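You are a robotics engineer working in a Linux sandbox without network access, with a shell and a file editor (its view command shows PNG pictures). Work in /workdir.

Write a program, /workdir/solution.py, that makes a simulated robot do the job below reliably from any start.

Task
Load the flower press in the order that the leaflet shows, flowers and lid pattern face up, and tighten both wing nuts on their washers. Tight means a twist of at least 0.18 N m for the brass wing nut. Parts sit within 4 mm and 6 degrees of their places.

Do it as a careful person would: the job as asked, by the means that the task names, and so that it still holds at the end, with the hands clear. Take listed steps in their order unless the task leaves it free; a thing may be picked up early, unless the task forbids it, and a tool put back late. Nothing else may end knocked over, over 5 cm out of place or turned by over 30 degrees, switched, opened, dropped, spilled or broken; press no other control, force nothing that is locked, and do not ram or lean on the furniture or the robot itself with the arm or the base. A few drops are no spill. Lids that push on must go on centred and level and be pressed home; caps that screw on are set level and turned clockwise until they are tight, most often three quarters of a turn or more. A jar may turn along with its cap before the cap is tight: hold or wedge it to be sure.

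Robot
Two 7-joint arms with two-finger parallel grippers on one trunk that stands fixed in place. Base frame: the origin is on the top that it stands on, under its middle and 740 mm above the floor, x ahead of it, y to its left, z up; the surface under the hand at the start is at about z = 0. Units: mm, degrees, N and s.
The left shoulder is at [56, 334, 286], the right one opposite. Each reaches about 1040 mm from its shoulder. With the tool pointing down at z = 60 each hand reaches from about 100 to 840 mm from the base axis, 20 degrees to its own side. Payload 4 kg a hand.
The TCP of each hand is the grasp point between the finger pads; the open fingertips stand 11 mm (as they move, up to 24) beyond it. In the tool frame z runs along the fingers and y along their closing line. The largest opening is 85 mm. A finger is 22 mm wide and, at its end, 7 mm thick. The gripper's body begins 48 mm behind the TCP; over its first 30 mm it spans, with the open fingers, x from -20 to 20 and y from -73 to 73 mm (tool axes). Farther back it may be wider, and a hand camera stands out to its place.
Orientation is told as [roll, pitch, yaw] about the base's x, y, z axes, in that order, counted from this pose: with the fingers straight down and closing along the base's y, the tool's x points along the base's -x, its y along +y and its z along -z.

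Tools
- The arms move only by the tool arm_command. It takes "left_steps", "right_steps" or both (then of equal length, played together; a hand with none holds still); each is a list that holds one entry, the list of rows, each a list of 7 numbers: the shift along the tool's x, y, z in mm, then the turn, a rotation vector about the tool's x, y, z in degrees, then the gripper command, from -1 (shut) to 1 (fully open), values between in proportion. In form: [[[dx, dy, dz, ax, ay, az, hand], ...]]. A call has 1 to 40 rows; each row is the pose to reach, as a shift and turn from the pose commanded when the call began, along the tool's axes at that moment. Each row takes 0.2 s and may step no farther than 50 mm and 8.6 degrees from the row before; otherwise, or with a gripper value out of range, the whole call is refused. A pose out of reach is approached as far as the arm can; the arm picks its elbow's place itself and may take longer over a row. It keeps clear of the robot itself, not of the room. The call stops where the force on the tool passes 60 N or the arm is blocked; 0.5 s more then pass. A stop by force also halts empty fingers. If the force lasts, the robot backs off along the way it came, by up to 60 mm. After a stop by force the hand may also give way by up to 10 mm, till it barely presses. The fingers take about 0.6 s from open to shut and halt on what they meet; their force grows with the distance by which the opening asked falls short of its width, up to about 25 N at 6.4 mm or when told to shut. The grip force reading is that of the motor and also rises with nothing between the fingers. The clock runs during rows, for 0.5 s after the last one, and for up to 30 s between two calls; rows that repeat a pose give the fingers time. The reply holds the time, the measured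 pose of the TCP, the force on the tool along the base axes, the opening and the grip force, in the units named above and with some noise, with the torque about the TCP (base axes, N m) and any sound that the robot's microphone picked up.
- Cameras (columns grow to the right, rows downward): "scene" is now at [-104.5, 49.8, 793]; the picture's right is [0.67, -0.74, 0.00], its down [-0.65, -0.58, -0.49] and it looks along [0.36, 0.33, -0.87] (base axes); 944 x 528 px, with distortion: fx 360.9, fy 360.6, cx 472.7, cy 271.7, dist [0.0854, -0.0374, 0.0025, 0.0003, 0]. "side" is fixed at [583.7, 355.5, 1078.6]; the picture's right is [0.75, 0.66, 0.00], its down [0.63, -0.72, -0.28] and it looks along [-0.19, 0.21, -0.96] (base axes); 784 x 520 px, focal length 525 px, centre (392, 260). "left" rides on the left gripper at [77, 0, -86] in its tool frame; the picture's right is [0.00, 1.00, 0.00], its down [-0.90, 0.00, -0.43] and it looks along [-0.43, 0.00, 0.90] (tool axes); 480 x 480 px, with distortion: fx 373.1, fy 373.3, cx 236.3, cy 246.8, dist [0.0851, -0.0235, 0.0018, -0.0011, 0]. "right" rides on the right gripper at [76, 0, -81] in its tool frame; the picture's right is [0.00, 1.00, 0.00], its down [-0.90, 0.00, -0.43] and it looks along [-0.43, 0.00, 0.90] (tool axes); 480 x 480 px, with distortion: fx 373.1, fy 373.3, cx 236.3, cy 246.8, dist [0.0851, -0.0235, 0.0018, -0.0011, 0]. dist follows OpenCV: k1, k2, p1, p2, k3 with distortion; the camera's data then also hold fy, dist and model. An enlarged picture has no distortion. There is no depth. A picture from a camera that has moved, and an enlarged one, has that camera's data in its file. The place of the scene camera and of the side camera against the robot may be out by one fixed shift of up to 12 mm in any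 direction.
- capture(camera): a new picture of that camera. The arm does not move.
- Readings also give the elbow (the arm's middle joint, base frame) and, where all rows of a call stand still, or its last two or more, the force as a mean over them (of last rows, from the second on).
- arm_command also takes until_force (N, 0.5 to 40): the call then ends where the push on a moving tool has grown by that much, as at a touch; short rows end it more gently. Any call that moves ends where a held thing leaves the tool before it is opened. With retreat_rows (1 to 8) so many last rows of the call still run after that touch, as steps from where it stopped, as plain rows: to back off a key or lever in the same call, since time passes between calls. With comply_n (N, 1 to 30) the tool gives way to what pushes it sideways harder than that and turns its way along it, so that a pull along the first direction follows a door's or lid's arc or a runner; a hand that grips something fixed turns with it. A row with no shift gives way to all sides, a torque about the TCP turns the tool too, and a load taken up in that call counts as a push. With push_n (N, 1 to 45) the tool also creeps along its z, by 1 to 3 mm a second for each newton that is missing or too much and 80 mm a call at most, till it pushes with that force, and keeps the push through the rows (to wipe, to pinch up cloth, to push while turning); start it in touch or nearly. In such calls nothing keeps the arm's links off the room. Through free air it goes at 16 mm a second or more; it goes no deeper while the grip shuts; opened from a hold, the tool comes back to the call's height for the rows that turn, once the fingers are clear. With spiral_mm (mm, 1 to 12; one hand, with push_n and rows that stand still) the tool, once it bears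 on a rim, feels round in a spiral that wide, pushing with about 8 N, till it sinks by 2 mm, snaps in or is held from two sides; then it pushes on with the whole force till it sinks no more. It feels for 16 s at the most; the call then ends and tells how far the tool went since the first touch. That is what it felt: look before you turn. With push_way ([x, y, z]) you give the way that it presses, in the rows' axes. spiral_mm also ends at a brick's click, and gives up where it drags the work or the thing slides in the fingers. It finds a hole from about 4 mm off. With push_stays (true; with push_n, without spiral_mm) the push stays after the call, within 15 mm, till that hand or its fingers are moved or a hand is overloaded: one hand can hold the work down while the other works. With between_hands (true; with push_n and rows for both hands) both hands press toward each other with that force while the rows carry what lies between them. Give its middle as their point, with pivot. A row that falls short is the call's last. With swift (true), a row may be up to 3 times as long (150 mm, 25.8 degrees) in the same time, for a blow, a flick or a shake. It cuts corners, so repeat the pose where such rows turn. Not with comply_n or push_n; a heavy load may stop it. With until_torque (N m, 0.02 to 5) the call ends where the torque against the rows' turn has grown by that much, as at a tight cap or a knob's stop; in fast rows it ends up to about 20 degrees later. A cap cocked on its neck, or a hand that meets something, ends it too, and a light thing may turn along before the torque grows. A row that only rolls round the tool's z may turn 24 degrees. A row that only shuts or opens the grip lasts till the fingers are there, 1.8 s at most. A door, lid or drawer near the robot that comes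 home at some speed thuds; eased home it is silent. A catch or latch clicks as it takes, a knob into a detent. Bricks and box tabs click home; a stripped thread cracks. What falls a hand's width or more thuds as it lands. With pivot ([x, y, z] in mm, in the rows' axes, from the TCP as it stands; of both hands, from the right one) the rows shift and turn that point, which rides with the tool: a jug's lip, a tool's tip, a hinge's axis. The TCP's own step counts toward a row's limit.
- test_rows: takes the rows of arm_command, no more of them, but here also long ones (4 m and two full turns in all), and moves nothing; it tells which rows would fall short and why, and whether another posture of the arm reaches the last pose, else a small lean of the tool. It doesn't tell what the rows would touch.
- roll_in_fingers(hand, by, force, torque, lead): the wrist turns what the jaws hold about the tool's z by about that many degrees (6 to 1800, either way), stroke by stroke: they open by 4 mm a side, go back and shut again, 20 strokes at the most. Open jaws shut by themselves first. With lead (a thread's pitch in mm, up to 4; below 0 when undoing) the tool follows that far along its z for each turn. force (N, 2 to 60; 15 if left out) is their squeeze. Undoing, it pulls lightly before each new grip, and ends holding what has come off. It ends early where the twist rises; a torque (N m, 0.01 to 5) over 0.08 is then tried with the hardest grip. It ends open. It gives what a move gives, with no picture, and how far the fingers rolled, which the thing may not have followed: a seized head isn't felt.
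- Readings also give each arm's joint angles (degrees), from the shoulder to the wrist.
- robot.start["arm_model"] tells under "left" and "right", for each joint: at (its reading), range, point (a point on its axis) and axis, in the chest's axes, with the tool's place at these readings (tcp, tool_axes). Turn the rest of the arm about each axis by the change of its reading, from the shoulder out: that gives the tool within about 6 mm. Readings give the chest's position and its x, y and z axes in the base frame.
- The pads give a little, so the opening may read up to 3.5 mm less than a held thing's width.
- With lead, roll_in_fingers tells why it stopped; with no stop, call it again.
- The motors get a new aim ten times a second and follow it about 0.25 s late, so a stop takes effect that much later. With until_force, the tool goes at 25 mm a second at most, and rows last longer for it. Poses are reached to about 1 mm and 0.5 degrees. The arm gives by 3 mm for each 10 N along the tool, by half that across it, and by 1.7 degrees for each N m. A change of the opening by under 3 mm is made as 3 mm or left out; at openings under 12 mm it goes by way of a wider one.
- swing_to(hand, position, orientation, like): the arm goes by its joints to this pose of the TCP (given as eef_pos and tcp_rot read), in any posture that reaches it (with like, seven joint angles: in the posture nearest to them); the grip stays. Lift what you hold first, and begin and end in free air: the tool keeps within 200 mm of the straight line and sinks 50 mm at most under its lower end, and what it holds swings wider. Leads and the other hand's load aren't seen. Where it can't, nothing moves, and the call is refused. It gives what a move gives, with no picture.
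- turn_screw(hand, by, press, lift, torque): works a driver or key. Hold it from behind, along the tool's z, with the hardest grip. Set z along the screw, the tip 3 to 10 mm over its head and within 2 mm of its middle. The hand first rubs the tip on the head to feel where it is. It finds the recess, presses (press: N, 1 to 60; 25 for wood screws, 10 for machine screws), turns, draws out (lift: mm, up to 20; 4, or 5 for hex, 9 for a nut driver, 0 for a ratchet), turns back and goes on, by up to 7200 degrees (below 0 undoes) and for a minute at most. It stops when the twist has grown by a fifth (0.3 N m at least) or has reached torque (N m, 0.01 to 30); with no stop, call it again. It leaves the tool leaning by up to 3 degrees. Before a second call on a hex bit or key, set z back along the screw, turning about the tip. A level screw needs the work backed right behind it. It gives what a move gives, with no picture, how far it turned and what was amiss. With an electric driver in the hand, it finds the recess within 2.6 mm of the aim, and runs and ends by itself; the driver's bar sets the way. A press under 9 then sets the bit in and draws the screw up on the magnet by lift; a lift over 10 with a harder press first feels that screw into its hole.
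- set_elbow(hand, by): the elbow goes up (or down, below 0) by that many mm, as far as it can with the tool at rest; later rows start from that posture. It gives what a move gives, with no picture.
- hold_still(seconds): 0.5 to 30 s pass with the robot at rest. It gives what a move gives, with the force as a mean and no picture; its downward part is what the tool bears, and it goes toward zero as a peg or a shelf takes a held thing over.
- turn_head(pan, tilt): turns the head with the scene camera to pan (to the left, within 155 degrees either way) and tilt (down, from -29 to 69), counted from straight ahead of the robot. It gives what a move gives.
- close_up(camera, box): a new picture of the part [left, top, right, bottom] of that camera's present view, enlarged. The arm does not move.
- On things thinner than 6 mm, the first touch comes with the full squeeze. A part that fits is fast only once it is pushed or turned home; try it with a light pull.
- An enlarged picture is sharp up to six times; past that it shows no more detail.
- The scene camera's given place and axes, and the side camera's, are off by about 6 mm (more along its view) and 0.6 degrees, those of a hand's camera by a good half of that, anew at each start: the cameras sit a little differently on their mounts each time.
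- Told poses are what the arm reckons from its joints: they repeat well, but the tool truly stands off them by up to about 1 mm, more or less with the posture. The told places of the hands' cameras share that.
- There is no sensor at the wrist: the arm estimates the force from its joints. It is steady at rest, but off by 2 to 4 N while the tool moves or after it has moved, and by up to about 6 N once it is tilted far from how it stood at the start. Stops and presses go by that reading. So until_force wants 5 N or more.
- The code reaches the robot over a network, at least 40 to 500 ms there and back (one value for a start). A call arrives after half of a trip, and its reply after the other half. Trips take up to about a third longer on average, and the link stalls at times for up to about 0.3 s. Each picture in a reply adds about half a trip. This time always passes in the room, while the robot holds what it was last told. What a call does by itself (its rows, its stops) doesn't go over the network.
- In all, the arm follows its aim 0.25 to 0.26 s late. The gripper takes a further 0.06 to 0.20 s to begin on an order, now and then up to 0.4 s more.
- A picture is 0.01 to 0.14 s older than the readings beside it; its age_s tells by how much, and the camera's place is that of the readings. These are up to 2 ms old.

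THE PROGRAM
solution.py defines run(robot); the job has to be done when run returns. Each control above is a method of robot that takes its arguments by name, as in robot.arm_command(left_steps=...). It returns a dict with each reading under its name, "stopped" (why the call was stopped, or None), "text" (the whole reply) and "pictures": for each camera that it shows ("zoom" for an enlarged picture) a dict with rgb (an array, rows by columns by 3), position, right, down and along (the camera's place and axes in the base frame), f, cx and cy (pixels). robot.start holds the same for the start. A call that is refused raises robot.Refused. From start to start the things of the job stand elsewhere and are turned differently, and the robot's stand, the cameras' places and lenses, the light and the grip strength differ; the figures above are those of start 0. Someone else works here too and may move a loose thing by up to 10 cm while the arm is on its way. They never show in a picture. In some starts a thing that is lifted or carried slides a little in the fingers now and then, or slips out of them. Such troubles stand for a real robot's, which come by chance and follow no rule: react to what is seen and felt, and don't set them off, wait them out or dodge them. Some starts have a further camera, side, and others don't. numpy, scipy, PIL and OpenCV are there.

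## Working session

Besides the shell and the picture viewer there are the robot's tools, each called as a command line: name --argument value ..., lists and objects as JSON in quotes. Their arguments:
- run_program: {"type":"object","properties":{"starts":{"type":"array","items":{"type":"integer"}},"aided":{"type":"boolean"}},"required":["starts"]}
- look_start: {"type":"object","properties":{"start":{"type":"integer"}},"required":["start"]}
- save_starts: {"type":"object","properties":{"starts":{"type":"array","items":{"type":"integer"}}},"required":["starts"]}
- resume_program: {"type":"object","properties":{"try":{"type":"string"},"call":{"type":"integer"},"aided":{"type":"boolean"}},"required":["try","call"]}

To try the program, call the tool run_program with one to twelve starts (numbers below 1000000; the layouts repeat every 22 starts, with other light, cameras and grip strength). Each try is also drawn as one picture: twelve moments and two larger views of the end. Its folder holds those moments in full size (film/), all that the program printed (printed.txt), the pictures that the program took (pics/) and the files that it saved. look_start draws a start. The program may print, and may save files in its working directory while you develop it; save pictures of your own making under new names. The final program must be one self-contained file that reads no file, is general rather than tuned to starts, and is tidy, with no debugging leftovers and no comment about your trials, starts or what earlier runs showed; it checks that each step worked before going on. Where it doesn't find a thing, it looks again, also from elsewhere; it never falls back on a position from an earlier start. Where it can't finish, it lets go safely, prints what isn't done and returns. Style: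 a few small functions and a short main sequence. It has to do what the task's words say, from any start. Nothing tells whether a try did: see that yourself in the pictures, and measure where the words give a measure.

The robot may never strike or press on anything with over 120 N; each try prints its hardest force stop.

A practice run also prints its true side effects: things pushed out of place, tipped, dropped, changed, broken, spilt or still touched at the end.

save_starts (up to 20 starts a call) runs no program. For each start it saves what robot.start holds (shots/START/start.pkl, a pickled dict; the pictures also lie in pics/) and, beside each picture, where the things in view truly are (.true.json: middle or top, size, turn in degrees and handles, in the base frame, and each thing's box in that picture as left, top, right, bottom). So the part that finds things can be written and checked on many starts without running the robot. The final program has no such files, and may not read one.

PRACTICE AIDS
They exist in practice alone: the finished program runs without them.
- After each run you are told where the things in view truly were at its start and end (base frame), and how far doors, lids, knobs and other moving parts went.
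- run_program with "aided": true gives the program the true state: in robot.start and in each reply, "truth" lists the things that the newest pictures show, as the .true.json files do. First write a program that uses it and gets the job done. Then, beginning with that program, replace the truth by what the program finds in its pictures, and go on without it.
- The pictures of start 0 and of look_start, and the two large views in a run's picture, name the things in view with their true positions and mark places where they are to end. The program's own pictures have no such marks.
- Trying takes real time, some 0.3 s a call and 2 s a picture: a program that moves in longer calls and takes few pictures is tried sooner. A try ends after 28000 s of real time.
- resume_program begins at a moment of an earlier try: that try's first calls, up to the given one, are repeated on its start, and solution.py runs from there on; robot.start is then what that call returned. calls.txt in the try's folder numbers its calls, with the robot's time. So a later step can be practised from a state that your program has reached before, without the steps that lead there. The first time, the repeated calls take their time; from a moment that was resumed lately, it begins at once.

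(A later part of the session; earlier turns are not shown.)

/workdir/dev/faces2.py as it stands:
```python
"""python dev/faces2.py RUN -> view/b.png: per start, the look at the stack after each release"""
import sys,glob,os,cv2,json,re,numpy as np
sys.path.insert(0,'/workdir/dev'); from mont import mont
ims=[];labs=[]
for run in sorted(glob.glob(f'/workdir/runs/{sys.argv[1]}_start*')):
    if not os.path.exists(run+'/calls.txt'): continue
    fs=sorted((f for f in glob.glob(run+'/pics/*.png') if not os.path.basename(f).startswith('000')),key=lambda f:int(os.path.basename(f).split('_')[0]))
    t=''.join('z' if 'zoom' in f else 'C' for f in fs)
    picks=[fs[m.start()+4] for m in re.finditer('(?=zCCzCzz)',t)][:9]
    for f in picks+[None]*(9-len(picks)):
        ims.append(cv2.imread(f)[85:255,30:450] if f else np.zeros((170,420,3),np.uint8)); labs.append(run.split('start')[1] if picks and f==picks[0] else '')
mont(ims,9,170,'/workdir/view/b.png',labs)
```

```bash
cd /workdir; md5sum solution.py old/final_run067.py runs/067_start91/solution.py; python dev/faces2.py 067; python dev/t70.py 067 2>/dev/null | cut -c1-60; python dev/t92.py 067; grep -h "Trying" runs/067_start*/printed.txt | sort | uniq -c; grep -nE "\b(open|save|log|say|ck|pickle)\(" solution.py | grep -v "np.log"; grep -n "#" solution.py
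```

```text
96c2da659c62971d4c551b93db402d36  solution.py
96c2da659c62971d4c551b93db402d36  old/final_run067.py
96c2da659c62971d4c551b93db402d36  runs/067_start91/solution.py
067_start100 751_zoom rise -0.33 (-0.32) side 0.01  sup 0.95
067_start100 979_zoom rise -0.35 (-0.36) side -0.01  sup 0.9
067_start102 603_zoom rise -0.54 (-0.22) side -0.07  sup 0.9
067_start102 868_zoom rise -0.36 (-0.39) side -0.11  sup 0.9
067_start105 612_zoom rise -0.35 (-0.34) side -0.02  sup 0.9
067_start105 871_zoom rise -0.31 (-0.34) side -0.00  sup 0.9
067_start106 619_zoom rise -0.30 (-0.29) side 0.01  sup 0.93
067_start106 943_zoom rise -0.35 (-0.34) side 0.01  sup 0.96
067_start141 615_zoom rise -0.75 (-0.33) side -0.21  sup 0.9
067_start141 966_zoom rise -0.86 (-0.35) side 0.25  sup 0.96
067_start91 631_zoom rise -0.30 (-0.30) side -0.02  sup 0.94
067_start91 910_zoom rise -0.43 (-0.34) side -0.12  sup 0.96
067_start92 637_zoom rise -0.35 (-0.31) side 0.18  sup 0.96 
067_start92 905_zoom rise -0.10 (-0.29) side 0.10  sup 0.95 
067_start93 673_zoom rise -0.34 (-0.36) side 0.00  sup 0.93 
067_start93 934_zoom rise -0.38 (-0.36) side 0.00  sup 0.93 
067_start94 661_zoom rise -0.59 (-0.29) side -0.10  sup 0.96
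067_start94 922_zoom rise -0.10 (-0.39) side 0.12  sup 0.96 
067_start96 631_zoom rise 0.01 (-0.52) side 0.04  sup 0.96 0
067_start96 858_zoom rise -0.64 (-0.38) side -0.10  sup 0.93
067_start98 601_zoom rise -0.34 (-0.36) side 0.00  sup 0.95 
067_start98 846_zoom rise -0.29 (-0.27) side -0.00  sup 0.95
067_start99 603_zoom rise -0.35 (-0.32) side 0.01  sup 0.96 
067_start99 838_zoom rise -0.35 (-0.34) side 0.00  sup 0.93 
067_start100 0.36 0.36
    set@546 press -81.0 -> end@695 press -89.5 turned 2021 (0.95,0.99)
    set@766 press -89.3 -> end@918 press 85.1 turned 2044 (0.96,0.99)
067_start102 0.38 0.41
    set@621 press 0.3 -> end@805 press -0.2 turned 2050 (0.94,0.98)
067_start105 0.39 0.36
    set@628 press 21.1 -> end@809 press 19.6 turned 2029 (0.94,0.99)
067_start106 0.39 0.41
    set@696 press -18.9 -> end@880 press -19.1 turned 2050 (0.96,0.97)
067_start141 0.36 0.40
    set@724 press 52.3 -> end@909 press 50.6 turned 2049 (0.96,0.95)
067_start91 0.42 0.38
    set@669 press 4.2 -> end@853 press 3.4 turned 2050 (0.96,0.99)
067_start92 0.36 0.38
    set@666 press -5.2 -> end@846 press -5.6 turned 2030 (0.95,0.98)
067_start93 0.38 0.37
    set@692 press -2.3 -> end@875 press -1.2 turned 2042 (0.93,0.98)
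067_start94 0.37 0.35
    set@679 press 23.7 -> end@862 press 22.5 turned 2039 (0.96,0.99)
067_start96 0.37 0.38
    set@651 press -5.3 -> end@801 press -5.5 turned 2040 (0.93,0.98)
067_start98 0.41 0.39
    set@402 press -11.2 -> end@552 press -11.9 turned 2039 (0.95,0.99)
    set@643 press -11.9 -> end@790 press -12.7 turned 2020 (0.95,0.99)
067_start99 0.36 0.37
    set@401 press 86.8 -> end@552 press 85.0 turned 2038 (0.96,0.99)
    set@629 press 85.1 -> end@780 press 82.7 turned 2037 (0.93,0.99)
      3 Trying again: the fingers closed on nothing.
      2 Trying again: the fingers met something beside the part.
      1 Trying again: the layer caught on a bolt.
      5 Trying again: the part has slipped out of the fingers.
      1 Trying again: the part sits badly in the fingers.
26:# Geometry
124:# The robot
355:# Fitting shapes to pictures
461:# The base and the layers
637:# Keeping track of the work
887:# Loading the layers
1166:# Seeing the washers and the wing nuts
1323:# Fitting the washers
1381:# Standing a wing nut up and setting it on its bolt
1527:# Tightening
1667:# The job
```

View /workdir/view/b.png

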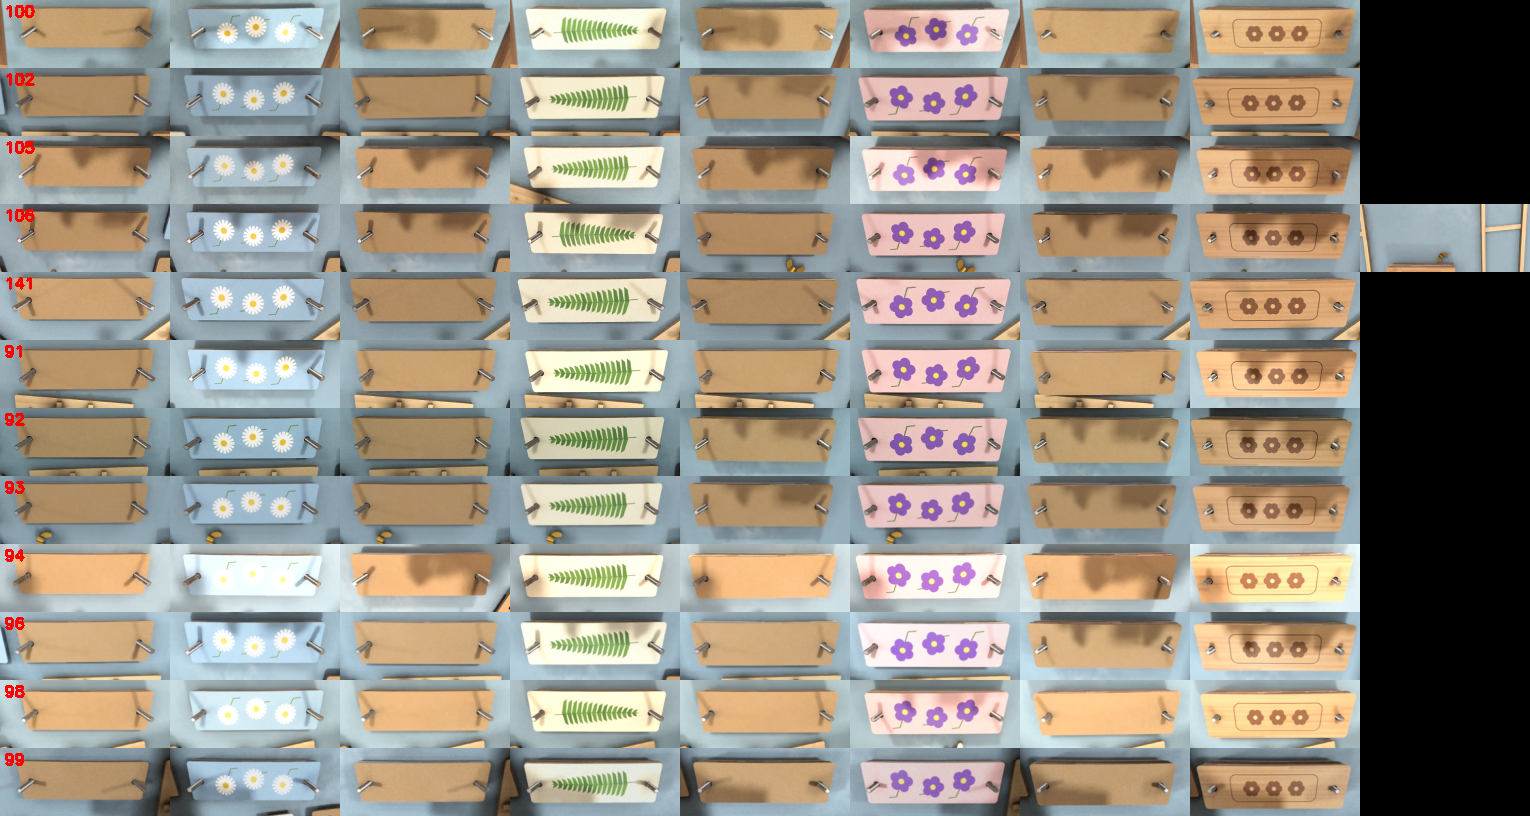

